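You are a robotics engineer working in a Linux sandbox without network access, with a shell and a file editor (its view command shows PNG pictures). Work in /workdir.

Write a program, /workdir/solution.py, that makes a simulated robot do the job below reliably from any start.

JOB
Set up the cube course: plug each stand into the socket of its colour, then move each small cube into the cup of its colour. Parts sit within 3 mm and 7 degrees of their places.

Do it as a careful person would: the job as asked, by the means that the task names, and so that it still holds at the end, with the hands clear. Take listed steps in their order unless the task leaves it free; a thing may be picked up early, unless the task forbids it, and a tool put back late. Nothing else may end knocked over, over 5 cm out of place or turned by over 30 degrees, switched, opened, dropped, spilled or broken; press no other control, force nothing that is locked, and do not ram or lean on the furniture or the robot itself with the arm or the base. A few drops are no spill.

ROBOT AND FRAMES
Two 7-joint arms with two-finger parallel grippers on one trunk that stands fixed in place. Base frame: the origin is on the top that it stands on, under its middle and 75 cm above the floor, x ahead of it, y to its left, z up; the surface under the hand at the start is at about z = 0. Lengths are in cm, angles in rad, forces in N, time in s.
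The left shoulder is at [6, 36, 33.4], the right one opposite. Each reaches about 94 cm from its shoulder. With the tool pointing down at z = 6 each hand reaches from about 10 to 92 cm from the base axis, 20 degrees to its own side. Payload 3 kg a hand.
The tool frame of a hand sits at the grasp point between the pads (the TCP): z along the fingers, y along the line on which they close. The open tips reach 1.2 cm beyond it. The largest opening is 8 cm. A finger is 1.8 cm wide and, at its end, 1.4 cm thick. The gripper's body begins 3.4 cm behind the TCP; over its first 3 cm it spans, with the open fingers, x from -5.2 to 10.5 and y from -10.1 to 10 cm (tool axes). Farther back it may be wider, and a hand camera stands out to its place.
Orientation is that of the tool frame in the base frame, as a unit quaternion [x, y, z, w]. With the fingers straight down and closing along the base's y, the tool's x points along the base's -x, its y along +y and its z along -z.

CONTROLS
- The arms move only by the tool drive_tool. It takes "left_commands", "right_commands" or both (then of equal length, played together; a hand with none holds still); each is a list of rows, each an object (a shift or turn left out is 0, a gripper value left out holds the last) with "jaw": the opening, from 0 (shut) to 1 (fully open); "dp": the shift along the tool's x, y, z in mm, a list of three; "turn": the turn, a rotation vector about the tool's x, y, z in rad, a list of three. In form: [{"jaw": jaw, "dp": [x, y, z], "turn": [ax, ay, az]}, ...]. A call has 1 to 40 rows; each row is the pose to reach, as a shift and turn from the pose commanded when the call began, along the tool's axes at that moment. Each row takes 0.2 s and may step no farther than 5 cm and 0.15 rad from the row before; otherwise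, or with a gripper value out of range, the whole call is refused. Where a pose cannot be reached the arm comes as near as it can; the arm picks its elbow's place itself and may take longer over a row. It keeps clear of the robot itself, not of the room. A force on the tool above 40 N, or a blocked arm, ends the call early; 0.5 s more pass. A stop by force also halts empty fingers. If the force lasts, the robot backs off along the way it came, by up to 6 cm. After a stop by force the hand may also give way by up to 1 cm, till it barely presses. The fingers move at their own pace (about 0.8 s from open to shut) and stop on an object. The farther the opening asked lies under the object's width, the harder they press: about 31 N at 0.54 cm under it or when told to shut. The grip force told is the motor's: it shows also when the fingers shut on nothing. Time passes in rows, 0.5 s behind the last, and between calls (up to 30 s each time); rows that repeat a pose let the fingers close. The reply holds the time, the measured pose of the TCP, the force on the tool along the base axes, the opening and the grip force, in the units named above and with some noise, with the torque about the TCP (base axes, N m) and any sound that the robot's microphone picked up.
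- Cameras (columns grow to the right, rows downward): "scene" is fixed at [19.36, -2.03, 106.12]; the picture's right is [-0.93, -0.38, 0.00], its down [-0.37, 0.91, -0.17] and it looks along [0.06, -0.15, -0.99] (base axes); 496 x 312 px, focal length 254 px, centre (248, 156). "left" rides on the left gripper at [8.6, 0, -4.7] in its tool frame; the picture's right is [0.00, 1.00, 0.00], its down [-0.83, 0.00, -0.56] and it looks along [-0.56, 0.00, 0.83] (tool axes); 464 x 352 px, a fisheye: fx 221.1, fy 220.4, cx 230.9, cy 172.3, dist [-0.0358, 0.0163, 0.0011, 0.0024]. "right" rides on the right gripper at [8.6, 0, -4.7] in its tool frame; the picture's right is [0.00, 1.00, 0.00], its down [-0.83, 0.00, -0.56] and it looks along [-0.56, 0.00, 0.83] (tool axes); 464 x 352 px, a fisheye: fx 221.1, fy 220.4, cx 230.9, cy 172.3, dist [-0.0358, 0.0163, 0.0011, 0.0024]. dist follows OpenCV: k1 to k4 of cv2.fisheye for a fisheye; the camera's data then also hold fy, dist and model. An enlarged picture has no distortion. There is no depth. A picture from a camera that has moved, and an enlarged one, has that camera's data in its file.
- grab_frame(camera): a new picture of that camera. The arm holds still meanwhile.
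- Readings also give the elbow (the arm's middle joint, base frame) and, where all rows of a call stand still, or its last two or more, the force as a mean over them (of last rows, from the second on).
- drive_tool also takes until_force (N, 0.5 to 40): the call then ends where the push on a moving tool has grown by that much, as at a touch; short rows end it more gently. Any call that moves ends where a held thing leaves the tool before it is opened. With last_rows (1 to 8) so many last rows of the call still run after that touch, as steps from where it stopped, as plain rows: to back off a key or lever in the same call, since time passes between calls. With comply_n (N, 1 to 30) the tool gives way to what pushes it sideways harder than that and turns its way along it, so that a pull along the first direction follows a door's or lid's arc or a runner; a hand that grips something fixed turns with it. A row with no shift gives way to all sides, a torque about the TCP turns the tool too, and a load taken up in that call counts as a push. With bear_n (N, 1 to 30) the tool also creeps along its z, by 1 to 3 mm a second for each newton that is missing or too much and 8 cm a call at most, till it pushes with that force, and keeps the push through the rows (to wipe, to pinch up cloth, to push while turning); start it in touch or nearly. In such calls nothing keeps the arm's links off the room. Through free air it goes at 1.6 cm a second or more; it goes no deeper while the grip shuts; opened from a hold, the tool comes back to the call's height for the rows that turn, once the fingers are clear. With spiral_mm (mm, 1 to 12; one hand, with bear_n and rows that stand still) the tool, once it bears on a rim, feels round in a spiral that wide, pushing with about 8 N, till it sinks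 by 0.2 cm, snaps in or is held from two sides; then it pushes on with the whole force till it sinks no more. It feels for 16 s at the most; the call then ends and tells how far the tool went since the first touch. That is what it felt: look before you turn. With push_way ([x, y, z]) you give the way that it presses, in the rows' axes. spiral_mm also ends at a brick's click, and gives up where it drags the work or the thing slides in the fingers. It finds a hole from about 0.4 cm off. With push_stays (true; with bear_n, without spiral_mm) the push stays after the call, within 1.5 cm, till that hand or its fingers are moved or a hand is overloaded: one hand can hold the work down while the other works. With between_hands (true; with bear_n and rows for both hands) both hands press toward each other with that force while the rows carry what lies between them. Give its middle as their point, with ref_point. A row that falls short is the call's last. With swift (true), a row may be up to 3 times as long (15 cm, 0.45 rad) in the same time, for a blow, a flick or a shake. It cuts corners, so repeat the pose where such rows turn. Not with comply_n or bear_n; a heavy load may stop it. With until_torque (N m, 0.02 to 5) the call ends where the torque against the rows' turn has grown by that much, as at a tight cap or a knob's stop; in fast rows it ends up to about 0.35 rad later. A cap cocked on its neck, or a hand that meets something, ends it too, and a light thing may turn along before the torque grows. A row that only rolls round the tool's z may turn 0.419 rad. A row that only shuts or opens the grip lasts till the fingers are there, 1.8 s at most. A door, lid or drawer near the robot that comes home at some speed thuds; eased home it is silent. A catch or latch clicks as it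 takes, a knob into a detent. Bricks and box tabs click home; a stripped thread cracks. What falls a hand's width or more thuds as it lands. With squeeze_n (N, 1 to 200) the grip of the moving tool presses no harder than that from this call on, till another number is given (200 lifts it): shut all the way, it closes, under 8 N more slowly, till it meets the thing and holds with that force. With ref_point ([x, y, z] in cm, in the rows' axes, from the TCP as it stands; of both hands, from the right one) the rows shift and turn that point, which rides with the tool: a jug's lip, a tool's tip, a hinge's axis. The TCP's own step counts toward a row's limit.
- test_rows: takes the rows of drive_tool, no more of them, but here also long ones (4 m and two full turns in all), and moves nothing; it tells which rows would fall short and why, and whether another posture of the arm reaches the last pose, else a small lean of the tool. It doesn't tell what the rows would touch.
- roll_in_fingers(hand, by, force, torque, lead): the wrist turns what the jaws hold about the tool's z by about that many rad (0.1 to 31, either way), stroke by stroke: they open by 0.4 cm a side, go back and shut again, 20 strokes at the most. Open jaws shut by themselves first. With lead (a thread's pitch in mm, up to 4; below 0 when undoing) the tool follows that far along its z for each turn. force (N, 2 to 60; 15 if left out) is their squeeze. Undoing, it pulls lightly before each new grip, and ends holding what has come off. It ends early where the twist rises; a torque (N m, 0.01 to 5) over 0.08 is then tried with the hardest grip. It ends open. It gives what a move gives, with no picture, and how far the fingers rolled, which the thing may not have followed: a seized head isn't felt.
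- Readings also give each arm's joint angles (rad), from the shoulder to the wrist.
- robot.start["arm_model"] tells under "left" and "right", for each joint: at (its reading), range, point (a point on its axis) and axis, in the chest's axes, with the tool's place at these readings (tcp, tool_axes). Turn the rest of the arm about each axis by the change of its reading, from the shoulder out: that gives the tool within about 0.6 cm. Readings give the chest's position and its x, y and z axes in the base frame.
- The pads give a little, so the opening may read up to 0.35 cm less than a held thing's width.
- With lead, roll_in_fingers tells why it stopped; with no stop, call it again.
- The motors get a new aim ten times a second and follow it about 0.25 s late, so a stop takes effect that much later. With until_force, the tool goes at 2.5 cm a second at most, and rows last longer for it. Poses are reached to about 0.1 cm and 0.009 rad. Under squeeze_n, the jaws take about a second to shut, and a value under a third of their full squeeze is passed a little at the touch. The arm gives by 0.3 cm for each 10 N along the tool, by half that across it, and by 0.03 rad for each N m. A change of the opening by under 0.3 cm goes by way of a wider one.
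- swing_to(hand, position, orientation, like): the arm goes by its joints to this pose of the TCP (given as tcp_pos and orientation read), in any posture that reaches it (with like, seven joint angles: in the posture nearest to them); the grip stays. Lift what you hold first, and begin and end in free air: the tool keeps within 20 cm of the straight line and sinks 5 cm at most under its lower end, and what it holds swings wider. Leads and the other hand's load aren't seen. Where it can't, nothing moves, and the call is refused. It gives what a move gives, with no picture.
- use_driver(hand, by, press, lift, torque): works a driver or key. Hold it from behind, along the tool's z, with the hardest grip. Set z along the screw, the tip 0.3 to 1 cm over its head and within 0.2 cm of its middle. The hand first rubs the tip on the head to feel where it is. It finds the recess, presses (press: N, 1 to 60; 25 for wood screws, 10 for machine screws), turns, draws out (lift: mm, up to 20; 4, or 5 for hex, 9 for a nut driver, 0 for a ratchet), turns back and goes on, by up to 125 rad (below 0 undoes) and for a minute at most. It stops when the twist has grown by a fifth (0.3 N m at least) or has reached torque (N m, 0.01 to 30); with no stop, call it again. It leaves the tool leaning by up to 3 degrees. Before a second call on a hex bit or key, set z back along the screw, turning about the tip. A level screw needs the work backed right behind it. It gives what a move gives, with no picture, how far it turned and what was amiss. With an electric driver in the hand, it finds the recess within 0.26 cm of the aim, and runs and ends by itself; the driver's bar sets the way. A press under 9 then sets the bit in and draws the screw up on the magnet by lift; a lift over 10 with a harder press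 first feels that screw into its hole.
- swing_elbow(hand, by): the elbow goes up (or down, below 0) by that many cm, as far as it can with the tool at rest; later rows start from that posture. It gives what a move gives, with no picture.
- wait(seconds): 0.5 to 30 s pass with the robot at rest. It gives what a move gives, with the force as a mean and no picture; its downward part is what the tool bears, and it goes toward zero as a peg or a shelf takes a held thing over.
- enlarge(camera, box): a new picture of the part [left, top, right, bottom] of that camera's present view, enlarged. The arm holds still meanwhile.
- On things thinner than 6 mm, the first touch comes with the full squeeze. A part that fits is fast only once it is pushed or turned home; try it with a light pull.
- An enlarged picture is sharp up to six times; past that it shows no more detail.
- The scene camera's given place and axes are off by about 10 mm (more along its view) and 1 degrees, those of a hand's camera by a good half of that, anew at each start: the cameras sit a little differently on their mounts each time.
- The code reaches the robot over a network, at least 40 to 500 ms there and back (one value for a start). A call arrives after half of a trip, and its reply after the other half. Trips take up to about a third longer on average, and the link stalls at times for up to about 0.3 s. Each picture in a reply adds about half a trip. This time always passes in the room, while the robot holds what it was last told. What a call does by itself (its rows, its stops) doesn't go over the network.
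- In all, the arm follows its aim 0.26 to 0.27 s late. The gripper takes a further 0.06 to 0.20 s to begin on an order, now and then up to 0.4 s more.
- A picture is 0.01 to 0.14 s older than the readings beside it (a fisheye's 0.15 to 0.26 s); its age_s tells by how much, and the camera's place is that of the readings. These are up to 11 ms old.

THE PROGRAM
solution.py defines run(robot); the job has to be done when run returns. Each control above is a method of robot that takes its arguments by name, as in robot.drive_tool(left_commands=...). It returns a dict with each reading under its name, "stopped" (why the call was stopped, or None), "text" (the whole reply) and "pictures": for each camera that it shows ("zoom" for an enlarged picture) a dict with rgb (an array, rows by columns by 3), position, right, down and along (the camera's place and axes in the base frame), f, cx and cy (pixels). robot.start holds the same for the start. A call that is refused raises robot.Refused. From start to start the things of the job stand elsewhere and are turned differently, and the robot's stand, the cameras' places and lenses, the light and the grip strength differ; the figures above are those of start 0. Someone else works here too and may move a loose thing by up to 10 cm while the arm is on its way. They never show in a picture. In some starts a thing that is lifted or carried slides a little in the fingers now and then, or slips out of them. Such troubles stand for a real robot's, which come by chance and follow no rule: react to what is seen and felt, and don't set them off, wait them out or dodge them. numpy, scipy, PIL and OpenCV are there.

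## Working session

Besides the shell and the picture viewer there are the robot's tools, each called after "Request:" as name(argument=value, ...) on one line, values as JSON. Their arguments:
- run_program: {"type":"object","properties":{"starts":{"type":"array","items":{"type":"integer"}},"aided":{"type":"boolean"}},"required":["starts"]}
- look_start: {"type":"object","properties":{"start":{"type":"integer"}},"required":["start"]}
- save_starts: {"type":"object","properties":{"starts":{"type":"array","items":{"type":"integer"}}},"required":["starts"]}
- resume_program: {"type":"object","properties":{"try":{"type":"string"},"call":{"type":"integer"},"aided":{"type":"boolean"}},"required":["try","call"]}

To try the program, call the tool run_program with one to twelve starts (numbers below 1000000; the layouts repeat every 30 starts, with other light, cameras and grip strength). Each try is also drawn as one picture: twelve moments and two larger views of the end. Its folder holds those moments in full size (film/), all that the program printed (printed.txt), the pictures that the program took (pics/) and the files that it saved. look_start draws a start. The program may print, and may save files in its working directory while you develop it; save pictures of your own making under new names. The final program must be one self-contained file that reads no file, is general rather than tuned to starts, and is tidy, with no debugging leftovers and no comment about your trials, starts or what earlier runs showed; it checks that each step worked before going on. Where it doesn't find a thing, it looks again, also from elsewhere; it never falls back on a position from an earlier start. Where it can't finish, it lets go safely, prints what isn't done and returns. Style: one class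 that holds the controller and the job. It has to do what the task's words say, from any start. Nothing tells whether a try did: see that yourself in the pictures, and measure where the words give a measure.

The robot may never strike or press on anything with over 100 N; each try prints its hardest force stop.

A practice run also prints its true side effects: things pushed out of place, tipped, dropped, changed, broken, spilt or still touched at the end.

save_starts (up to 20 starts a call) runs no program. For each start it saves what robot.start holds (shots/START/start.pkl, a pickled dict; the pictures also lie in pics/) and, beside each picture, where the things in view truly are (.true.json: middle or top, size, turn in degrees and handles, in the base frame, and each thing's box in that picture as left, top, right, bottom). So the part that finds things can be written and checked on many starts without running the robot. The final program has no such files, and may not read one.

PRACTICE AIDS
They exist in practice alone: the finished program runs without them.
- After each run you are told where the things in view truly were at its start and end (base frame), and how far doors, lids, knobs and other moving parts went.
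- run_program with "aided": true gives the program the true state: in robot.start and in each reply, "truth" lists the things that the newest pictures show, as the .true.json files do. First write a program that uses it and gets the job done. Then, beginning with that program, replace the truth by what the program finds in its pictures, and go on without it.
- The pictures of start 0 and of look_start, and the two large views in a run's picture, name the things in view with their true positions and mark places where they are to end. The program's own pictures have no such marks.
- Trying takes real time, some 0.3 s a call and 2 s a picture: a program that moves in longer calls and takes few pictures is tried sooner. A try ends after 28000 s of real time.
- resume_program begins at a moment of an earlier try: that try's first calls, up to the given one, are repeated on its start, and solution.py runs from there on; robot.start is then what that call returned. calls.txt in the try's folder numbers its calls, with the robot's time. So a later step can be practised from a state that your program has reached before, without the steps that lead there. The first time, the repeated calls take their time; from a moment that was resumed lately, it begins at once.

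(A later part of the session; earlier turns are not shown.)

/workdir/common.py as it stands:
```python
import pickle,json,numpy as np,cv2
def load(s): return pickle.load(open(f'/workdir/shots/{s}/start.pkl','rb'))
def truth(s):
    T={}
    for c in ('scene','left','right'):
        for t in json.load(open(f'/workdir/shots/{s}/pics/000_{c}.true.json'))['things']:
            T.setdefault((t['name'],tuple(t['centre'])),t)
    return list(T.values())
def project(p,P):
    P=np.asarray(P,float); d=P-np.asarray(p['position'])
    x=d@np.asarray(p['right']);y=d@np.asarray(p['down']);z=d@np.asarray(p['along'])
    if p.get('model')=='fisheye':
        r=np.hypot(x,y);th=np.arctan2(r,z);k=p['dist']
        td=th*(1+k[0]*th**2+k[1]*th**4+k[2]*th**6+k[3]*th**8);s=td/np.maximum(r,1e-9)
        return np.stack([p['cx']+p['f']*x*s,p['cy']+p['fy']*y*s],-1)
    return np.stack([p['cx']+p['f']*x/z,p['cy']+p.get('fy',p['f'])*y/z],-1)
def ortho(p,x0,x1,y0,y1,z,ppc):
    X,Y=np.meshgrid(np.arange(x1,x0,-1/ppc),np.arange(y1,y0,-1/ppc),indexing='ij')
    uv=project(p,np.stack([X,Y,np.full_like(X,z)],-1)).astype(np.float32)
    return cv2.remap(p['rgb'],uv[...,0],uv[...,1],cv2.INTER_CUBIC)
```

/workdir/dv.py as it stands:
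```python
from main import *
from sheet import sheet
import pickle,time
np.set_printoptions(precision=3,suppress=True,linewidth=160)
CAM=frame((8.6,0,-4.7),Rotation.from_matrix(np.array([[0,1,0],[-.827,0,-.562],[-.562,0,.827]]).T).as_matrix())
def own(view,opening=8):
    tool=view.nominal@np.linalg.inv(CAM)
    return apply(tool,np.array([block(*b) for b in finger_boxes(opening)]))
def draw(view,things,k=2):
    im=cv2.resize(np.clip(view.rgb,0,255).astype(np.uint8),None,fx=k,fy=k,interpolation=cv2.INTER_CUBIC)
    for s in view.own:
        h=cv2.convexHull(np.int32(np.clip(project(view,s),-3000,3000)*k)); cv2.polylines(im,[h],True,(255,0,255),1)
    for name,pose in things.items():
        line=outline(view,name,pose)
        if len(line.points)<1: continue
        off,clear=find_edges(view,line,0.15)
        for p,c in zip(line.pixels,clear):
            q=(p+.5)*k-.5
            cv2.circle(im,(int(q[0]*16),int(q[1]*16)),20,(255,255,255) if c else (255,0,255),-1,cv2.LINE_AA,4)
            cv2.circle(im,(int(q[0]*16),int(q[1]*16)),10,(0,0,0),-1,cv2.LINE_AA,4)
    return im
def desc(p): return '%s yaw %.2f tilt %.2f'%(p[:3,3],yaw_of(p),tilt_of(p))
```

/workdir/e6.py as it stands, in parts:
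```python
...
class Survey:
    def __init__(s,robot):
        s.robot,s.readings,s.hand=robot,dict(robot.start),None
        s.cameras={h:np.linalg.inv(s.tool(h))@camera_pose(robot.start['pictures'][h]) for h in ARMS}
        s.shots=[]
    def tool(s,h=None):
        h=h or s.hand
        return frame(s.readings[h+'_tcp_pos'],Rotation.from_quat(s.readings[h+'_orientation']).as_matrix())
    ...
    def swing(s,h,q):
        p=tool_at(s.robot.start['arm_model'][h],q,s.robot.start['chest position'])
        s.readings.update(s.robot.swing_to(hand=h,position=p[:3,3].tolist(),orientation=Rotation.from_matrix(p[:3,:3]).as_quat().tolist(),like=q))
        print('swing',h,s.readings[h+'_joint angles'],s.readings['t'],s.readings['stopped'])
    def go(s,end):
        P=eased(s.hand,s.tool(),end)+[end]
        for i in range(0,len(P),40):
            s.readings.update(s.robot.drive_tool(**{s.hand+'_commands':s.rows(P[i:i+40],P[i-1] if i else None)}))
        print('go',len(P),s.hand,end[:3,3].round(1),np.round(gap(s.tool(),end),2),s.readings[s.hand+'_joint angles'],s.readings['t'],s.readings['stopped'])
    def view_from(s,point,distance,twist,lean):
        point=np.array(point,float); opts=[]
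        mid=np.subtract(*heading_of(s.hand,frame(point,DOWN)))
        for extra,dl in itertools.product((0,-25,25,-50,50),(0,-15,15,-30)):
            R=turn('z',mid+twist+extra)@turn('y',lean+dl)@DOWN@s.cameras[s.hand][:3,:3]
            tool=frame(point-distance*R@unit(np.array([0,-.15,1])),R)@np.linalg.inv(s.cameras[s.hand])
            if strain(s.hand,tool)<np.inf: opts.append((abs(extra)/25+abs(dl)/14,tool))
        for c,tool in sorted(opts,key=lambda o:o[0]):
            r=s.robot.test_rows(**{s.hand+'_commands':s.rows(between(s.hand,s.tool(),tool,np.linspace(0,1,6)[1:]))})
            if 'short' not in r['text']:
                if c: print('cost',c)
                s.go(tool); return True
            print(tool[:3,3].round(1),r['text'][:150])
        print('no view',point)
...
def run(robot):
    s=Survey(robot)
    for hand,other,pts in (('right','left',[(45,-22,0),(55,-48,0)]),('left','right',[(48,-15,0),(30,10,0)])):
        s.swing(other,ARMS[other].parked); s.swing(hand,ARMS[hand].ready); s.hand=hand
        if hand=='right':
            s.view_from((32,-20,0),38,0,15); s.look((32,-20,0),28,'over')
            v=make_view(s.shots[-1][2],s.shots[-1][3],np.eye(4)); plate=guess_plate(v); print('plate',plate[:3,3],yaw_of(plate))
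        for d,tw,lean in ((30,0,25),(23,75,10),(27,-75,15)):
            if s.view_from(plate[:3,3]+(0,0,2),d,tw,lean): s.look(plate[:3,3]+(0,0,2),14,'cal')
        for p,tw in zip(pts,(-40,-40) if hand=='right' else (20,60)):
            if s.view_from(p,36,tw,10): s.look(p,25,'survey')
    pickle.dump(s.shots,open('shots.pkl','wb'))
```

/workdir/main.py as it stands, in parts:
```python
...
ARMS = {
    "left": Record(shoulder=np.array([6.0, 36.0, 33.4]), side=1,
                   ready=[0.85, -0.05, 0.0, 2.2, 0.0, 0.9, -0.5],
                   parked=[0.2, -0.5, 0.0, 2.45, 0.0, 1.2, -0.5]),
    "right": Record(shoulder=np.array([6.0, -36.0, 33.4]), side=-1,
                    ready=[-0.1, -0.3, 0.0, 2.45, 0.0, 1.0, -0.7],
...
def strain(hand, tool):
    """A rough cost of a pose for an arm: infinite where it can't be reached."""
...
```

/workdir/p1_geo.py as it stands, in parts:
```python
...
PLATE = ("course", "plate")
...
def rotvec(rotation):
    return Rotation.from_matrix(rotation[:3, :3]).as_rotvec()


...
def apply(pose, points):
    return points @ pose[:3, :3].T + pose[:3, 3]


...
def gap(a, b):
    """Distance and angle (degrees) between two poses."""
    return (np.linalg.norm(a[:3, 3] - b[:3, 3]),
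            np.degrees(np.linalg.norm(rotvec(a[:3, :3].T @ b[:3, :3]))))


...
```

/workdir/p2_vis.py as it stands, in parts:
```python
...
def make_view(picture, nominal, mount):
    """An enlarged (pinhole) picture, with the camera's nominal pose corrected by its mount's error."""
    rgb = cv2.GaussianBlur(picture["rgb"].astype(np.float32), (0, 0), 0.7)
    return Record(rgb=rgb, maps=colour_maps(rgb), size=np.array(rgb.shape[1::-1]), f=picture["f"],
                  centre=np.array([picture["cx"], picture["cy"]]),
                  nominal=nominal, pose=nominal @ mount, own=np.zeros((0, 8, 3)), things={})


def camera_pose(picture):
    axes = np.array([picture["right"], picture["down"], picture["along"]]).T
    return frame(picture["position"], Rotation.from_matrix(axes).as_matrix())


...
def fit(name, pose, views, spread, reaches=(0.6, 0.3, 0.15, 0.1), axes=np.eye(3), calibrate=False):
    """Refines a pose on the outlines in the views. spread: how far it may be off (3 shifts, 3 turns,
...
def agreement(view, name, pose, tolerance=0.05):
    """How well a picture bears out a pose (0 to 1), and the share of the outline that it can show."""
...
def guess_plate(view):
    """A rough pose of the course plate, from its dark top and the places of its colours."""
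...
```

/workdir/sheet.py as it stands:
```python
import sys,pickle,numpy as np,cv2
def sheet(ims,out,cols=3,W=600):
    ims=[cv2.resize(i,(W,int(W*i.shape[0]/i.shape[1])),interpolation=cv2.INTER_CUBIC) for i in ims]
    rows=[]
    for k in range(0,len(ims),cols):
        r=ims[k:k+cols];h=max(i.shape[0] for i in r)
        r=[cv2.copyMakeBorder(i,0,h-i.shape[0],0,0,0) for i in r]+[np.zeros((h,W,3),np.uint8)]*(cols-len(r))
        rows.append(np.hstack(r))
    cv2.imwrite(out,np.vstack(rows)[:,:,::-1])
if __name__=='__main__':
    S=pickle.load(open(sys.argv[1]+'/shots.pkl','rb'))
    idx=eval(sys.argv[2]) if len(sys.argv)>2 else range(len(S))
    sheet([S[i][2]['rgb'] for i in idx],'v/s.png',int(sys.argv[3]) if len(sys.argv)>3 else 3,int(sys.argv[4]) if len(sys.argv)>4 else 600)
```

View /workdir/v/s.png

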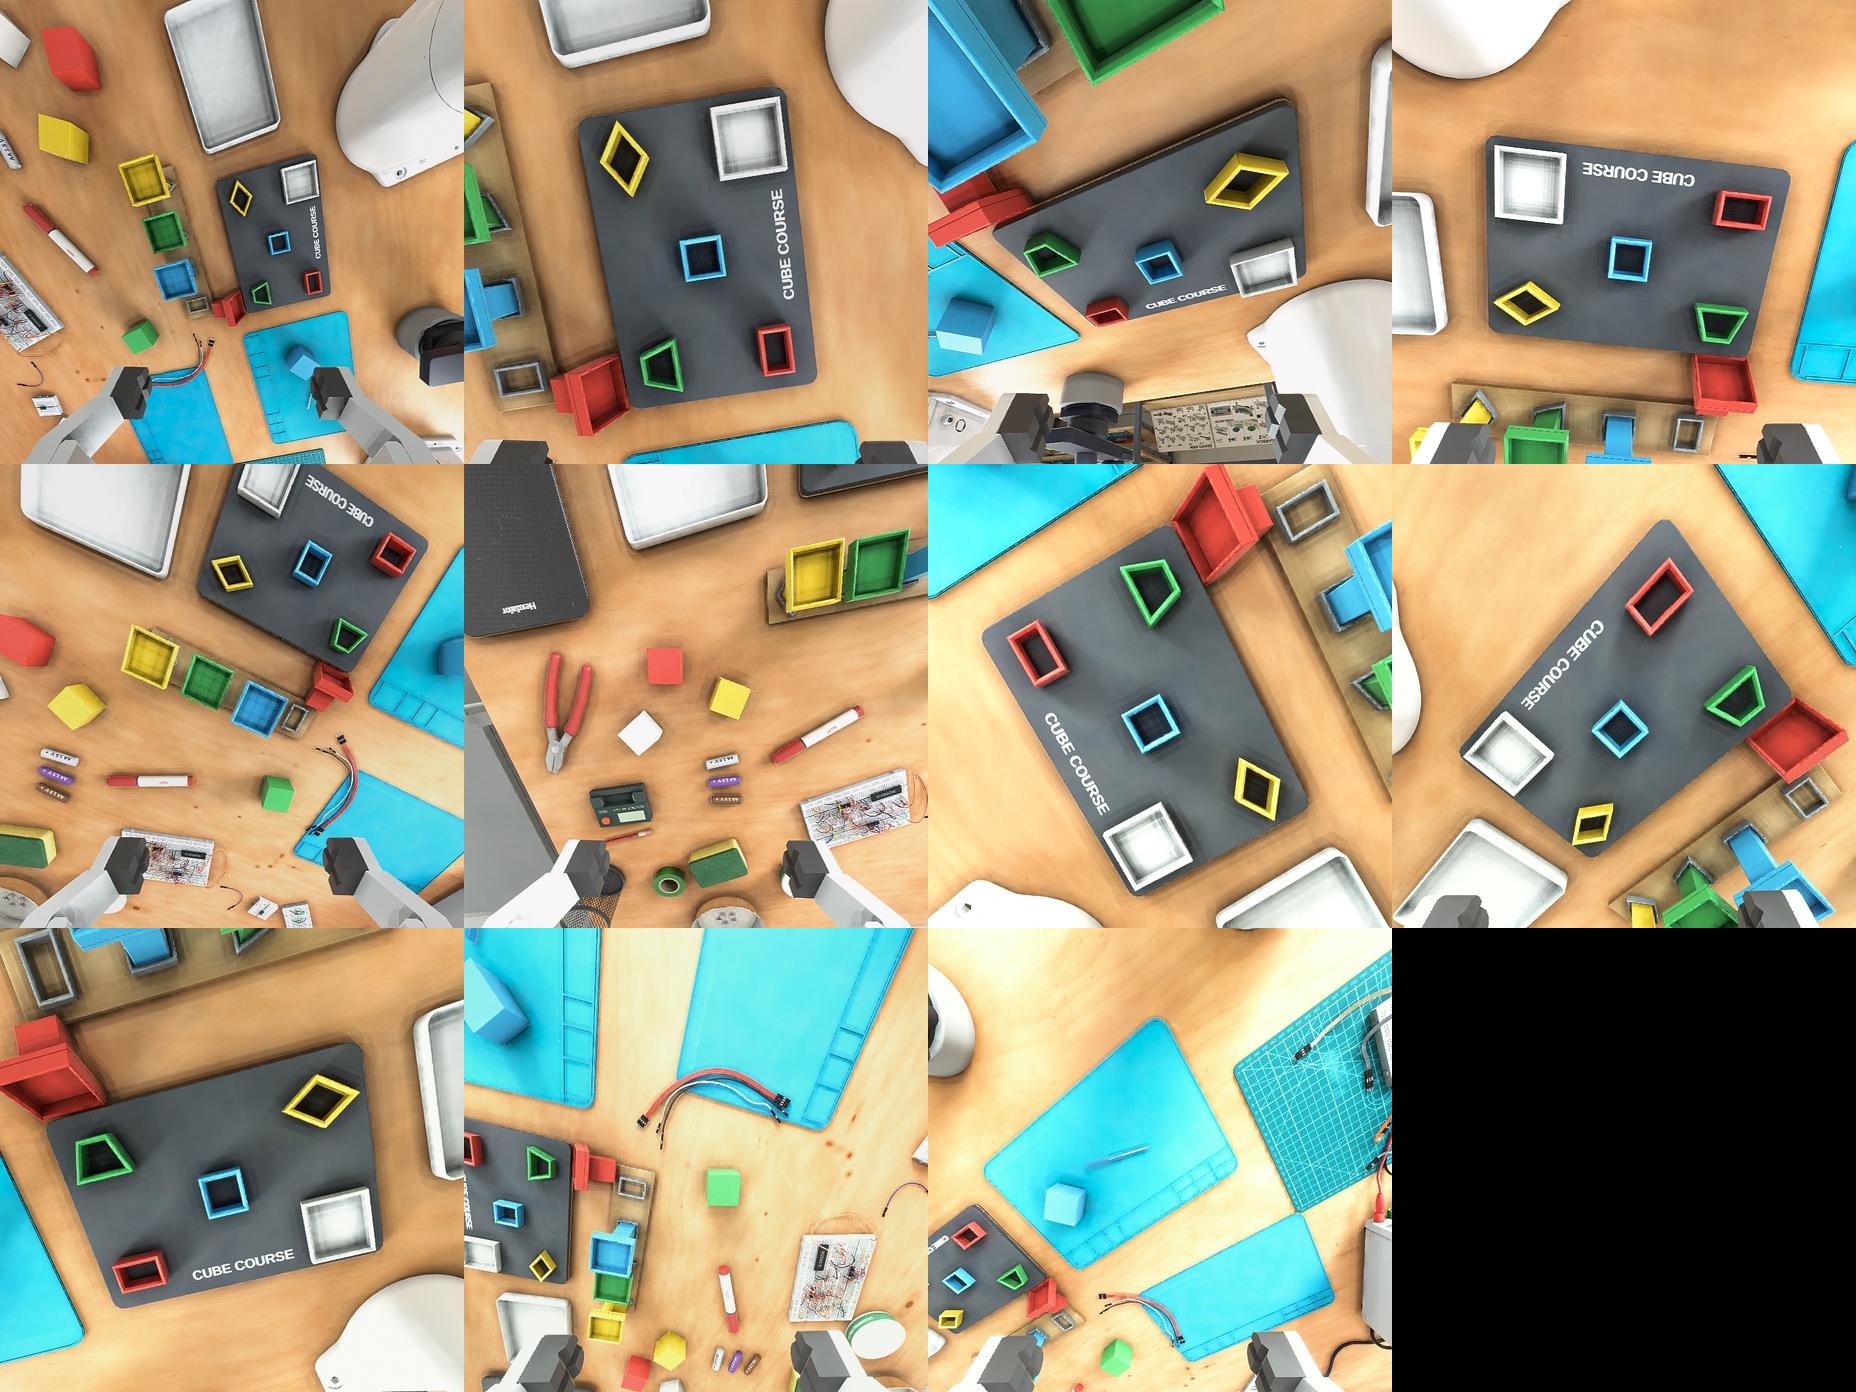

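```bash
cd /workdir && python3 - <<'EOF'
e=open('e6.py').read()
e=e.replace("if strain(s.hand,tool)<np.inf:","if strain(s.hand,tool)<np.inf and tool[2,3]>18:")
e=e.replace("        print('swing'","        0 and print('swing'").replace("        print('go'","        0 and print('go'")
e=e.replace("((30,0,25),(23,75,10),(27,-75,15))","((30,0,20),(25,70,10),(27,-70,15))")
e=e.replace("            if s.view_from(p,36,tw,10)","            if abs(s.readings[hand+'_joint angles'][2])>0.8: s.swing(hand,ARMS[hand].ready)\n            if s.view_from(p,36,tw,10)")
open('e6.py','w').write(e)
EOF
cat main.py e6.py > solution.py
```

```text
(no output)
```

Request:
run_program(starts=[1,11,13,18,20,24])

```text
start 1: the program ran to its end; ended at 64 s after 37 calls; force stops 0; side effects: none; picture: runs/011_start1/film.png
truly, at the start (base frame, cm): small cube middle [48.9, -42.8, 2.0], turned 135.0 degrees; cube stand middle [41.7, -22.4, 3.0], turned 152.0 degrees; small cube middle [40.1, -53.9, 2.0], turned 119.0 degrees; cube stand middle [33.1, -12.3, 4.2], turned 7.0 degrees; small blue cube middle [25.3, 3.2, 2.2], turned -125.0 degrees; cube stand middle [40.3, -32.2, 3.6], turned -178.0 degrees; small cube middle [52.0, -22.9, 2.0], turned -51.0 degrees; cube stand middle [40.5, -38.6, 4.2], turned 2.0 degrees; small cube middle [47.6, -57.3, 2.0], turned 103.0 degrees; four-way jumper socket middle [55.7, -5.5, 0.3], turned -10.0 degrees; spare ribbon cable middle [46.5, -6.2, 0.3]; white jumper wire middle [47.1, -7.1, 0.3]; black jumper wire middle [47.3, -7.0, 0.3]; cube tray middle [27.0, -50.0, 1.0], turned -86.0 degrees; far silicone mat middle [52.8, 7.4, 0.2], turned -91.0 degrees; four-way jumper plug middle [39.5, -12.0, 0.1], turned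 -121.0 degrees
truly, at the end (base frame, cm): small cube middle [48.9, -42.8, 2.0], turned 135.0 degrees; cube stand middle [41.7, -22.4, 3.0], turned 152.0 degrees; small cube middle [40.1, -53.9, 2.0], turned 119.0 degrees; cube stand middle [33.1, -12.3, 4.2], turned 7.0 degrees; small blue cube middle [25.3, 3.2, 2.2], turned -125.0 degrees; cube stand middle [40.3, -32.2, 3.6], turned -178.0 degrees; small cube middle [52.0, -22.9, 2.0], turned -51.0 degrees; cube stand middle [40.5, -38.6, 4.2], turned 2.0 degrees; small cube middle [47.6, -57.3, 2.0], turned 103.0 degrees; mini screwdriver middle [31.0, 8.1, 0.6], turned -106.0 degrees; near silicone mat middle [31.8, 6.3, 0.2], turned -88.0 degrees; white ribbon connector middle [24.6, 28.4, 0.3], turned -85.0 degrees; white jumper ribbon middle [24.8, 35.9, 2.1]; coarse current knob middle [49.1, 32.1, 7.1], turned to 27.0 degrees (shut 0.0, open 270.0); purple ribbon connector middle [31.6, 34.3, 0.3], turned -8.0 degrees; rainbow jumper ribbon middle [34.6, 36.7, 2.8]
truly, parts that move: coarse current knob turns from 0 (shut) to 270 (open) degrees: 27 at the start, 27 to 27 on the way, 27 at the end; coarse voltage knob turns from 0 (shut) to 270 (open) degrees: 40.5 at the start, 40.5 to 40.5 on the way, 40.5 at the end; fine current knob turns from 0 (shut) to 270 (open) degrees: 185 at the start, 185 to 185 on the way, 185 at the end; parts scale tare button slides from 0 (shut) to 2 (open) mm: -0 at the start, -0 to -0 on the way, -0 at the end
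plate [ 23.96834967 -27.37129342   0.        ] 0.0
cost 3.071428571428571
cost 1.0

start 11: the program ran to its end; ended at 75 s after 39 calls; force stops 0; side effects: none; picture: runs/011_start11/film.png
truly, at the start (base frame, cm): small cube middle [52.8, -47.0, 2.0], turned 1.0 degrees; cube stand middle [35.6, -2.3, 2.0], turned 80.0 degrees; small cube middle [48.1, -18.2, 2.0], turned -160.0 degrees; cube stand middle [37.9, -17.0, 4.8], turned -88.0 degrees; small blue cube middle [33.6, 4.3, 2.2], turned -171.0 degrees; cube stand middle [38.1, -23.4, 3.6], turned -178.0 degrees; small cube middle [41.5, -44.8, 2.0], turned -61.0 degrees; cube stand middle [38.2, -29.8, 4.2], turned 2.0 degrees; small cube middle [48.7, -33.5, 2.0], turned -163.0 degrees; four-way jumper socket middle [55.7, 4.5, 0.3], turned -10.0 degrees; link wire middle [70.2, -9.9, 1.7]; black jumper wire middle [47.3, 3.0, 0.3]; white jumper wire middle [47.1, 2.9, 0.3]; spare ribbon cable middle [46.5, 3.8, 0.3]; pliers middle [49.7, -62.7, 0.8], turned -30.0 degrees; mini breadboard middle [78.1, 4.5, 0.7], turned -99.0 degrees
truly, at the end (base frame, cm): small cube middle [52.8, -47.0, 2.0], turned 1.0 degrees; cube stand middle [35.6, -2.3, 2.0], turned 80.0 degrees; small cube middle [48.1, -18.2, 2.0], turned -160.0 degrees; cube stand middle [37.9, -17.0, 4.8], turned -88.0 degrees; small blue cube middle [33.6, 4.3, 2.2], turned -171.0 degrees; cube stand middle [38.1, -23.4, 3.6], turned -178.0 degrees; small cube middle [41.5, -44.8, 2.0], turned -61.0 degrees; cube stand middle [38.2, -29.8, 4.2], turned 2.0 degrees; small cube middle [48.7, -33.5, 2.0], turned -163.0 degrees; mini screwdriver middle [31.0, 18.1, 0.6], turned -106.0 degrees; near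 silicone mat middle [31.8, 16.3, 0.2], turned -88.0 degrees; four-way jumper plug middle [39.5, -2.0, 0.1], turned -121.0 degrees; jumper pin middle [41.6, -2.4, 0.1], turned -101.0 degrees; spare ribbon cable middle [46.5, 3.8, 0.3]; white jumper wire middle [47.1, 2.9, 0.3]; jumper pin middle [42.3, -3.9, 0.1], turned -86.0 degrees
truly, parts that move: fine current knob turns from 0 (shut) to 270 (open) degrees: 185 at the start, 185 to 185 on the way, 185 at the end; test key slides from 0 (shut) to 2 (open) mm: -0 at the start, -0 to -0 on the way, -0 at the end; parts scale tare button slides from 0 (shut) to 2 (open) mm: -0 at the start, -0 to -0 on the way, -0 at the end
plate [ 23.64038301 -17.66892476   0.        ] 0.0
cost 2.071428571428571

start 13: the program ran to its end; ended at 65 s after 37 calls; force stops 0; side effects: none; picture: runs/011_start13/film.png
truly, at the start (base frame, cm): small cube middle [47.0, -44.9, 2.0], turned -108.0 degrees; cube stand middle [41.4, -3.9, 1.8], turned -177.0 degrees; small cube middle [50.2, -28.4, 2.0], turned 26.0 degrees; cube stand middle [38.2, -17.0, 4.8], turned -89.0 degrees; small blue cube middle [24.9, -0.2, 2.2], turned -173.0 degrees; cube stand middle [38.3, -23.4, 3.6], turned -179.0 degrees; small cube middle [38.7, -36.9, 2.0], turned 175.0 degrees; cube stand middle [38.4, -29.8, 4.2], turned 1.0 degrees; small cube middle [48.5, -13.0, 2.0], turned -25.0 degrees; link wire middle [70.2, -9.9, 1.7]; four-way jumper socket middle [55.8, 4.5, 0.3], turned -12.0 degrees; mini breadboard middle [78.1, 4.5, 0.7], turned -99.0 degrees; parts scale middle [27.5, -61.5, 0.9], turned -90.0 degrees; pliers middle [49.7, -62.7, 0.8], turned -30.0 degrees; half-size breadboard middle [77.5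, 12.8, 0.9], turned -51.0 degrees; double breadboard middle [73.2, -18.4, 1.5], turned -75.0 degrees
truly, at the end (base frame, cm): small cube middle [47.0, -44.9, 2.0], turned -108.0 degrees; cube stand middle [41.4, -3.9, 1.8], turned -177.0 degrees; small cube middle [50.2, -28.4, 2.0], turned 26.0 degrees; cube stand middle [38.2, -17.0, 4.8], turned -89.0 degrees; small blue cube middle [24.9, -0.2, 2.2], turned -173.0 degrees; cube stand middle [38.3, -23.4, 3.6], turned -179.0 degrees; small cube middle [38.7, -36.9, 2.0], turned 175.0 degrees; cube stand middle [38.4, -29.8, 4.2], turned 1.0 degrees; small cube middle [48.5, -13.0, 2.0], turned -25.0 degrees; mini screwdriver middle [22.6, 14.0, 0.6], turned -100.0 degrees; near silicone mat middle [23.6, 12.3, 0.2], turned -83.0 degrees; four-way jumper plug middle [39.3, -1.3, 0.1], turned -123.0 degrees; spare ribbon cable middle [46.6, 4.2, 0.3]; white jumper wire middle [47.1, 2.9, 0.3]; black jumper wire middle [47.3, 3.0, 0.3]; far silicone mat middle [52.8, 17.4, 0.2], turned -91.0 degrees
truly, parts that move: parts scale tare button slides from 0 (shut) to 2 (open) mm: -0 at the start, -0 to -0 on the way, -0 at the end; test key slides from 0 (shut) to 2 (open) mm: -0 at the start, -0 to -0 on the way, -0 at the end
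plate [ 24.14210295 -17.2051689    0.        ] 0.0
cost 2.071428571428571

start 18: the program ran to its end; ended at 66 s after 38 calls; force stops 0; side effects: none; picture: runs/011_start18/film.png
truly, at the start (base frame, cm): small cube middle [51.7, -47.9, 2.0], turned -56.0 degrees; cube stand middle [36.5, -11.7, 2.4], turned 142.0 degrees; small cube middle [40.6, -44.0, 2.0], turned 21.0 degrees; cube stand middle [41.9, -22.0, 4.8], turned -97.0 degrees; small blue cube middle [34.2, 2.1, 2.2], turned 20.0 degrees; cube stand middle [41.1, -28.3, 3.6], turned 173.0 degrees; small cube middle [63.8, -53.5, 2.0], turned -90.0 degrees; cube stand middle [40.2, -34.7, 4.2], turned -7.0 degrees; small cube middle [45.7, -54.8, 2.0], turned -93.0 degrees; four-way jumper socket middle [55.7, -0.5, 0.3], turned -10.0 degrees; white jumper wire middle [47.1, -2.1, 0.3]; black jumper wire middle [47.3, -2.0, 0.3]; spare ribbon cable middle [46.5, -1.2, 0.3]; jumper pin middle [42.3, -8.9, 0.1], turned -86.0 degrees; link wire middle [70.2, -14.9, 1.7]; jumper pin middle [41.6, -7.4, 0.1], turned -101.0 degrees
truly, at the end (base frame, cm): small cube middle [51.7, -47.9, 2.0], turned -56.0 degrees; cube stand middle [36.5, -11.7, 2.4], turned 142.0 degrees; small cube middle [40.6, -44.0, 2.0], turned 21.0 degrees; cube stand middle [41.9, -22.0, 4.8], turned -97.0 degrees; small blue cube middle [34.2, 2.1, 2.2], turned 20.0 degrees; cube stand middle [41.1, -28.3, 3.6], turned 173.0 degrees; small cube middle [63.8, -53.5, 2.0], turned -90.0 degrees; cube stand middle [40.2, -34.7, 4.2], turned -7.0 degrees; small cube middle [45.7, -54.8, 2.0], turned -93.0 degrees; mini screwdriver middle [31.0, 13.1, 0.6], turned -106.0 degrees; near silicone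 mat middle [31.8, 11.3, 0.2], turned -88.0 degrees; four-way jumper plug middle [39.5, -7.0, 0.1], turned -121.0 degrees; spare ribbon cable middle [46.5, -1.2, 0.3]; jumper pin middle [41.6, -7.4, 0.1], turned -101.0 degrees; white ribbon connector middle [24.6, 33.4, 0.3], turned -85.0 degrees; white jumper wire middle [47.1, -2.1, 0.3]
truly, parts that move: fine current knob turns from 0 (shut) to 270 (open) degrees: 185 at the start, 185 to 185 on the way, 185 at the end; fine voltage knob turns from 0 (shut) to 270 (open) degrees: 94.5 at the start, 94.5 to 94.5 on the way, 94.5 at the end; parts scale tare button slides from 0 (shut) to 2 (open) mm: -0 at the start, -0 to -0 on the way, -0 at the end
plate [ 24.00118    -23.37545841   0.        ] 0.0
cost 2.142857142857143

start 20: the program ran to its end; ended at 65 s after 37 calls; force stops 0; side effects: none; picture: runs/011_start20/film.png
truly, at the start (base frame, cm): small cube middle [47.4, -17.7, 2.0], turned -168.0 degrees; cube stand middle [46.0, -4.5, 1.7], turned -86.0 degrees; small cube middle [53.0, -10.6, 2.0], turned -107.0 degrees; cube stand middle [38.5, -16.3, 4.8], turned -90.0 degrees; small blue cube middle [28.5, 3.0, 2.2], turned 27.0 degrees; cube stand middle [38.5, -22.7, 3.6], turned -180.0 degrees; small cube middle [55.0, -47.3, 2.0], turned 102.0 degrees; cube stand middle [38.5, -29.1, 4.2], turned 0.0 degrees; small cube middle [42.1, -38.3, 2.0], turned 18.0 degrees; link wire middle [70.2, -9.9, 1.7]; jumper socket middle [55.6, 2.7, 0.4], turned -34.0 degrees; four-way jumper socket middle [55.7, 4.5, 0.3], turned -10.0 degrees; mini breadboard middle [78.1, 4.5, 0.7], turned -99.0 degrees; cube tray middle [27.0, -40.0, 1.0], turned -86.0 degrees; double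 breadboard middle [73.2, -18.4, 1.5], turned -75.0 degrees; black jumper wire middle [47.3, 3.0, 0.3]
truly, at the end (base frame, cm): small cube middle [47.4, -17.7, 2.0], turned -168.0 degrees; cube stand middle [46.0, -4.5, 1.7], turned -86.0 degrees; small cube middle [53.0, -10.6, 2.0], turned -107.0 degrees; cube stand middle [38.5, -16.3, 4.8], turned -90.0 degrees; small blue cube middle [28.5, 3.0, 2.2], turned 27.0 degrees; cube stand middle [38.5, -22.7, 3.6], turned -180.0 degrees; small cube middle [55.0, -47.3, 2.0], turned 102.0 degrees; cube stand middle [38.5, -29.1, 4.2], turned 0.0 degrees; small cube middle [42.1, -38.3, 2.0], turned 18.0 degrees; mini screwdriver middle [31.0, 18.1, 0.6], turned -106.0 degrees; near silicone mat middle [31.8, 16.3, 0.2], turned -88.0 degrees; four-way jumper plug middle [39.5, -2.0, 0.1], turned -121.0 degrees; jumper pin middle [41.6, -2.4, 0.1], turned -101.0 degrees; spare ribbon cable middle [46.5, 3.8, 0.3]; white jumper wire middle [47.1, 2.9, 0.3]; jumper pin middle [42.3, -3.9, 0.1], turned -86.0 degrees
truly, parts that move: parts scale tare button slides from 0 (shut) to 2 (open) mm: -0 at the start, -0 to -0 on the way, -0 at the end; test key slides from 0 (shut) to 2 (open) mm: -0 at the start, -0 to -0 on the way, -0 at the end
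plate [ 23.86383161 -17.30681551   0.        ] 0.0
cost 2.071428571428571

start 24: the program ran to its end; ended at 65 s after 39 calls; force stops 0; side effects: none; picture: runs/011_start24/film.png
truly, at the start (base frame, cm): small cube middle [50.7, -9.5, 2.0], turned 153.0 degrees; cube stand middle [40.4, -9.4, 3.0], turned 0.0 degrees; small cube middle [44.0, -50.5, 2.0], turned 147.0 degrees; cube stand middle [40.4, -15.8, 4.8], turned -90.0 degrees; small blue cube middle [19.2, -0.4, 2.2], turned 27.0 degrees; cube stand middle [40.4, -22.2, 3.6], turned -180.0 degrees; small cube middle [62.5, -47.3, 2.0], turned -58.0 degrees; cube stand middle [40.5, -28.6, 4.2], turned 0.0 degrees; small cube middle [48.7, -31.3, 2.0], turned -61.0 degrees; pliers middle [49.7, -62.7, 0.8], turned -30.0 degrees; parts scale middle [27.5, -61.5, 0.9], turned -90.0 degrees; cube tray middle [27.0, -40.0, 1.0], turned -86.0 degrees; penlight cell middle [60.1, -40.0, 0.7], turned -85.0 degrees; link wire middle [70.2, -9.9, 1.7]; cell tester middle [65.4, -57.5, 0.9], turned -90.0 degrees; jumper socket middle [55.6, 2.7, 0.4], turned -34.0 degrees
truly, at the end (base frame, cm): small cube middle [50.7, -9.5, 2.0], turned 153.0 degrees; cube stand middle [40.4, -9.4, 3.0], turned 0.0 degrees; small cube middle [44.0, -50.5, 2.0], turned 147.0 degrees; cube stand middle [40.4, -15.8, 4.8], turned -90.0 degrees; small blue cube middle [19.2, -0.4, 2.2], turned 27.0 degrees; cube stand middle [40.4, -22.2, 3.6], turned -180.0 degrees; small cube middle [62.5, -47.3, 2.0], turned -58.0 degrees; cube stand middle [40.5, -28.6, 4.2], turned 0.0 degrees; small cube middle [48.7, -31.3, 2.0], turned -61.0 degrees; mini screwdriver middle [22.8, 13.7, 0.6],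 turned -99.0 degrees; near silicone mat middle [23.8, 12.0, 0.2], turned -82.0 degrees; four-way jumper plug middle [39.5, -2.0, 0.1], turned -121.0 degrees; jumper pin middle [41.6, -2.4, 0.1], turned -101.0 degrees; spare ribbon cable middle [46.5, 3.8, 0.3]; white jumper wire middle [47.1, 2.9, 0.3]; jumper pin middle [42.3, -3.9, 0.1], turned -86.0 degrees
truly, parts that move: test key slides from 0 (shut) to 2 (open) mm: -0 at the start, -0 to -0 on the way, -0 at the end; fine current knob turns from 0 (shut) to 270 (open) degrees: 185 at the start, 185 to 185 on the way, 185 at the end; parts scale tare button slides from 0 (shut) to 2 (open) mm: -0 at the start, -0 to -0 on the way, -0 at the end
plate [ 23.78893714 -18.19247647   0.        ] 0.0
cost 2.071428571428571
```

```bash
cd /workdir; cat > t1.py <<'EOF'
from common import *
ref={'four-way jumper socket':(55.7,-.5),'link wire':(70.2,-14.9),'cube tray':(27,-45),'pliers':(49.7,-67.7),'parts scale':(27.5,-66.5),'course plate':(24,-22.5)}
for s in range(30):
    o=[(round(t['centre'][0]-ref[t['name']][0]+24,1),round(t['centre'][1]-ref[t['name']][1]-22.5,1)) for t in truth(s) if t['name'] in ref]
    print(s,o[:3])
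EOF
python3 t1.py
cat > t2.py <<'EOF'
from dv import *
import glob
for d in ['runs/010_start6']+sorted(glob.glob('runs/011*')):
    S=pickle.load(open(d+'/shots.pkl','rb'))
    for hand in ('right','left'):
      for mode in ('read','pic'):
        W=[make_view(pic,nom if mode=='read' else camera_pose(pic),np.eye(4)) for tag,h,pic,nom,tool in S if tag=='cal' and h==hand]
        for v in W: v.own=own(v)
        p=guess_plate(W[0])
        p=fit(PLATE,p,W,[2,2,.1,.004,.004,.2],(1.2,1.0,0.8,0.5,0.3,0.15,0.1),calibrate=True)
        m=np.linalg.inv(W[0].nominal)@W[0].pose
        res=[gap(p,fit(PLATE,p,[v],[1,1,1,1e-4,1e-4,1e-4],(.15,.1)))[0] for v in W]
        print(d[5:],hand,mode,p[:3,3],(rotvec(p)*1000).round(1),m[:3,3].round(2),(rotvec(m)*1000).round(1),np.array([agreement(v,PLATE,p)[0] for v in W]).round(2),np.array(res))
EOF
python3 t2.py
```

```text
0 [(24.0, -17.5), (24.0, -17.5), (24.0, -17.5)]
1 [(24.0, -27.5), (24.0, -27.5)]
2 [(29.0, -22.5), (29.0, -22.5), (29.0, -22.5)]
3 [(29.0, -22.5), (29.0, -22.5), (29.0, -22.5)]
4 [(24.0, -17.5), (24.0, -17.5)]
5 [(29.0, -17.5), (29.0, -17.5)]
6 [(24.0, -22.5)]
7 [(24.0, -17.5), (24.0, -17.5), (24.0, -17.5)]
8 [(24.0, -22.5), (24.0, -22.5), (24.0, -22.5)]
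9 [(24.0, -22.5), (24.0, -22.5)]
10 [(29.0, -22.5), (29.0, -22.5)]
11 [(24.0, -17.5), (24.0, -17.5), (24.0, -17.5)]
12 [(29.0, -22.5), (29.0, -22.5), (29.0, -22.5)]
13 [(24.0, -17.5), (24.1, -17.5), (24.0, -17.5)]
14 [(24.0, -17.5), (24.0, -17.5), (24.0, -17.5)]
15 [(29.0, -17.5), (29.0, -17.5)]
16 [(24.0, -17.5), (24.0, -17.5), (24.0, -17.5)]
17 [(24.0, -17.5), (24.0, -17.5), (24.0, -17.5)]
18 [(24.0, -22.5), (24.0, -22.5)]
19 [(24.0, -17.5), (24.0, -17.5)]
20 [(24.0, -17.5), (24.0, -17.5), (24.0, -17.5)]
21 [(24.0, -17.5), (24.0, -17.5)]
22 [(24.0, -17.5), (24.0, -17.5)]
23 [(24.0, -22.5), (24.0, -22.5), (24.0, -22.5)]
24 [(24.0, -17.5), (24.0, -17.5), (24.0, -17.5)]
25 [(24.0, -17.5), (24.0, -17.5)]
26 [(24.0, -17.5), (24.0, -17.5)]
27 [(29.0, -17.5), (29.0, -17.5), (29.0, -17.5)]
28 [(24.0, -17.5), (24.0, -17.5), (24.0, -17.5)]
29 [(29.0, -22.5), (29.0, -22.5)]
010_start6 right read [ 24.002 -22.5     0.018] [-1.4  2.   5.5] [ 0.05  0.1  -1.24] [-6.3 -5.4 -6.7] [0.92 0.87 0.92] [0.006 0.006 0.009]
010_start6 right pic [ 23.911 -22.434  -0.006] [-0.2  1.5  9.8] [-0.05  0.13 -1.24] [-4.8  0.1 -9.4] [0.92 0.87 0.91] [0.004 0.004 0.013]
010_start6 left read [ 23.987 -22.517   0.013] [-2.3  1.7  6.1] [ 0.28 -0.33  0.56] [-1.1  9.   5.4] [0.84 0.92 0.92] [0.015 0.001 0.014]
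010_start6 left pic [ 23.951 -22.334   0.005] [-0.2  1.5 -2.1] [ 0.5  -0.32  0.57] [-1.1  5.8 13.9] [0.84 0.92 0.92] [0.014 0.011 0.008]
011_start1 right read [ 24.022 -27.522   0.013] [-1.8  1.9  7.8] [-0.04 -0.05 -0.05] [11.5 -4.9 -1.7] [0.93 0.9  0.92] [0.02  0.017 0.03 ]
011_start1 right pic [ 23.93  -27.439   0.016] [-2.7  2.   5.4] [ 0.16  0.02 -0.08] [14.4 -7.9  0.3] [0.92 0.9  0.92] [0.033 0.014 0.044]
011_start1 left read [ 23.979 -27.482   0.001] [-0.7  1.1  3.8] [-0.2  -0.23 -0.72] [-3.7  6.   1.4] [0.91 0.93 0.88] [0.031 0.024 0.005]
011_start1 left pic [ 24.034 -27.393   0.002] [-0.8  1.4  2.9] [-0.07 -0.19 -0.68] [-4.5  4.8  2.7] [0.91 0.93 0.88] [0.04  0.028 0.002]
011_start11 right read [ 23.999 -17.49    0.05 ] [-1.2  1.7 -2.1] [ 0.04 -0.01 -0.63] [-5.9 -6.6 -2.7] [0.93 0.93 0.94] [0.025 0.027 0.016]
011_start11 right pic [ 23.944 -17.539   0.019] [-1.6  1.7  7.4] [-0.12 -0.02 -0.61] [ -4.6  -0.5 -11. ] [0.93 0.94 0.94] [0.027 0.013 0.008]
011_start11 left read [ 23.965 -17.499   0.039] [-2.5  2.  -6.5] [ 0.13 -0.39 -0.27] [-0.6  2.7  6.7] [0.91 0.94 0.9 ] [0.035 0.031 0.012]
011_start11 left pic [ 23.91  -17.434   0.016] [ -2.1   1.7 -10.4] [ 0.29 -0.36 -0.3 ] [ 2.2 -0.9 10.1] [0.91 0.94 0.9 ] [0.045 0.026 0.006]
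011_start13 right read [ 23.975 -17.51    0.008] [-3.   2.3 -8.7] [0.1  0.21 0.05] [14.1 -6.6  1.2] [0.9  0.87 0.91] [0.023 0.027 0.054]
011_start13 right pic [ 23.951 -17.419   0.01 ] [-0.5  1.1 -8.4] [ 0.27 -0.06 -0.03] [  6.1 -11.8   0.4] [0.91 0.87 0.92] [0.008 0.011 0.012]
011_start13 left read [ 23.987 -17.483  -0.016] [-0.7  0.7 10.5] [-0.17 -0.16 -0.88] [ 7.   5.2 -6.8] [0.9  0.92 0.91] [0.059 0.041 0.004]
011_start13 left pic [ 23.982 -17.36    0.003] [-0.8  1.5  0.5] [ 0.11 -0.22 -0.92] [ 3.4 -1.1  3.5] [0.9  0.92 0.91] [0.066 0.045 0.003]
011_start18 right read [ 23.961 -22.488  -0.043] [-0.2  1.2  9.4] [0.   0.54 0.47] [ 3.1  7.8 -1.1] [0.93 0.84 0.95] [0.006 0.011 0.014]
011_start18 right pic [ 23.924 -22.498   0.003] [-0.8  1.7  0.7] [0.14 0.46 0.42] [1.8 0.9 5.2] [0.93 0.84 0.95] [0.01  0.027 0.032]
011_start18 left read [ 23.971 -22.472   0.054] [-2.5  1.6  6.2] [ 0.43 -0.81 -1.07] [-9.1 10.2 -5.3] [0.9  0.96 0.87] [0.022 0.021 0.019]
011_start18 left pic [ 23.909 -22.414   0.026] [-2.   1.8  0.2] [ 0.59 -0.74 -1.04] [-5.3  6.7 -0.2] [0.91 0.96 0.87] [0.007 0.017 0.016]
011_start20 right read [ 24.005 -17.509   0.008] [-0.8  0.8 -5.3] [ 0.03 -0.06  0.14] [ 2.1 -8.4  3.3] [0.93 0.89 0.92] [0.018 0.003 0.015]
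011_start20 right pic [ 23.973 -17.571   0.002] [-3.3  2.2 -5.9] [-0.07  0.22  0.16] [12.3 -7.   4.8] [0.93 0.89 0.92] [0.017 0.014 0.022]
011_start20 left read [ 24.006 -17.495   0.023] [-2.9  1.7 -0.3] [ 0.57  0.01 -0.95] [-2.5  8.2 -1.3] [0.91 0.95 0.9 ] [0.022 0.01  0.006]
011_start20 left pic [ 23.887 -17.574  -0.02 ] [-1.7  1.7 -5. ] [ 0.57  0.08 -0.92] [4.1 4.9 2.3] [0.92 0.95 0.9 ] [0.011 0.007 0.007]
011_start24 right read [ 23.957 -17.494  -0.036] [-2.5  1.6 18. ] [0.08 0.37 1.29] [  3.3  -6.5 -10.6] [0.92 0.95 0.95] [0.029 0.013 0.005]
011_start24 right pic [ 23.932 -17.401   0.047] [-0.4  1.4 24.6] [-0.01  0.27  1.14] [ -0.1  -1.5 -12.3] [0.9  0.95 0.94] [0.031 0.02  0.028]
011_start24 left read [ 24.015 -17.522   0.06 ] [-3.3  1.7 -7.6] [ 0.11 -0.44  1.89] [ 4.6 -6.3  3.5] [0.91 0.96 0.9 ] [0.011 0.006 0.008]
011_start24 left pic [ 23.961 -17.355   0.05 ] [-2.1  1.7 -7.2] [ 0.22 -0.46  1.89] [ 4.1 -5.8  3.5] [0.91 0.97 0.9 ] [0.01  0.016 0.005]
```

```bash
cd /workdir
cat > t2.py <<'EOF'
from dv import *
import glob
from common import load
ims=[]
for d in ['runs/010_start6']+sorted(glob.glob('runs/011*')):
    S=pickle.load(open(d+'/shots.pkl','rb')); st=load(int(d.split('start')[1]))
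    for hand in ('right','left'):
        W=[make_view(pic,nom,np.eye(4)) for tag,h,pic,nom,tool in S if tag=='cal' and h==hand]
        for v in W: v.own=own(v)
        p=guess_plate(W[0])
        p=fit(PLATE,p,W,[2,2,.1,.004,.004,.2],(1.2,1.0,0.8,0.5,0.3,0.15,0.1),calibrate=True)
        m=np.linalg.inv(W[0].nominal)@W[0].pose
        tag,h,pic,nom,tool=[s for s in S if s[0]=='survey' and s[1]==hand][-1]
        v=make_view(pic,nom,m); k=4
        im=cv2.resize(pic['rgb'],None,fx=k,fy=k,interpolation=cv2.INTER_CUBIC)
        for pose,col in ((v.pose,(255,0,255)),(nom,(0,255,0))):
          v.pose=pose
          for sy in (-4,4):
            q=(project(v,apply(tool,np.array([(.9,sy,1.2),(-.9,sy,1.2),(-.9,sy,-.5),(.9,sy,-.5)])))+.5)*k
            cv2.polylines(im,[np.int32(q)],True,col,2)
        v.pose=nom; c=np.int32(project(v,apply(tool,np.array([0,0,.3])))*k)
        crop=im[c[1]-150:c[1]+150,max(c[0]-620,0):c[0]+620]
        cv2.putText(crop,'%s %s %.2f f%.1f'%(d[-7:],hand,m[2,3],st['pictures'][hand]['f']),(400,40),0,1,(0,0,0),2)
        ims.append(np.ascontiguousarray(crop))
sheet(ims,'v/s.png',2,900)
EOF
python3 t2.py
```

```text
(no output)
```

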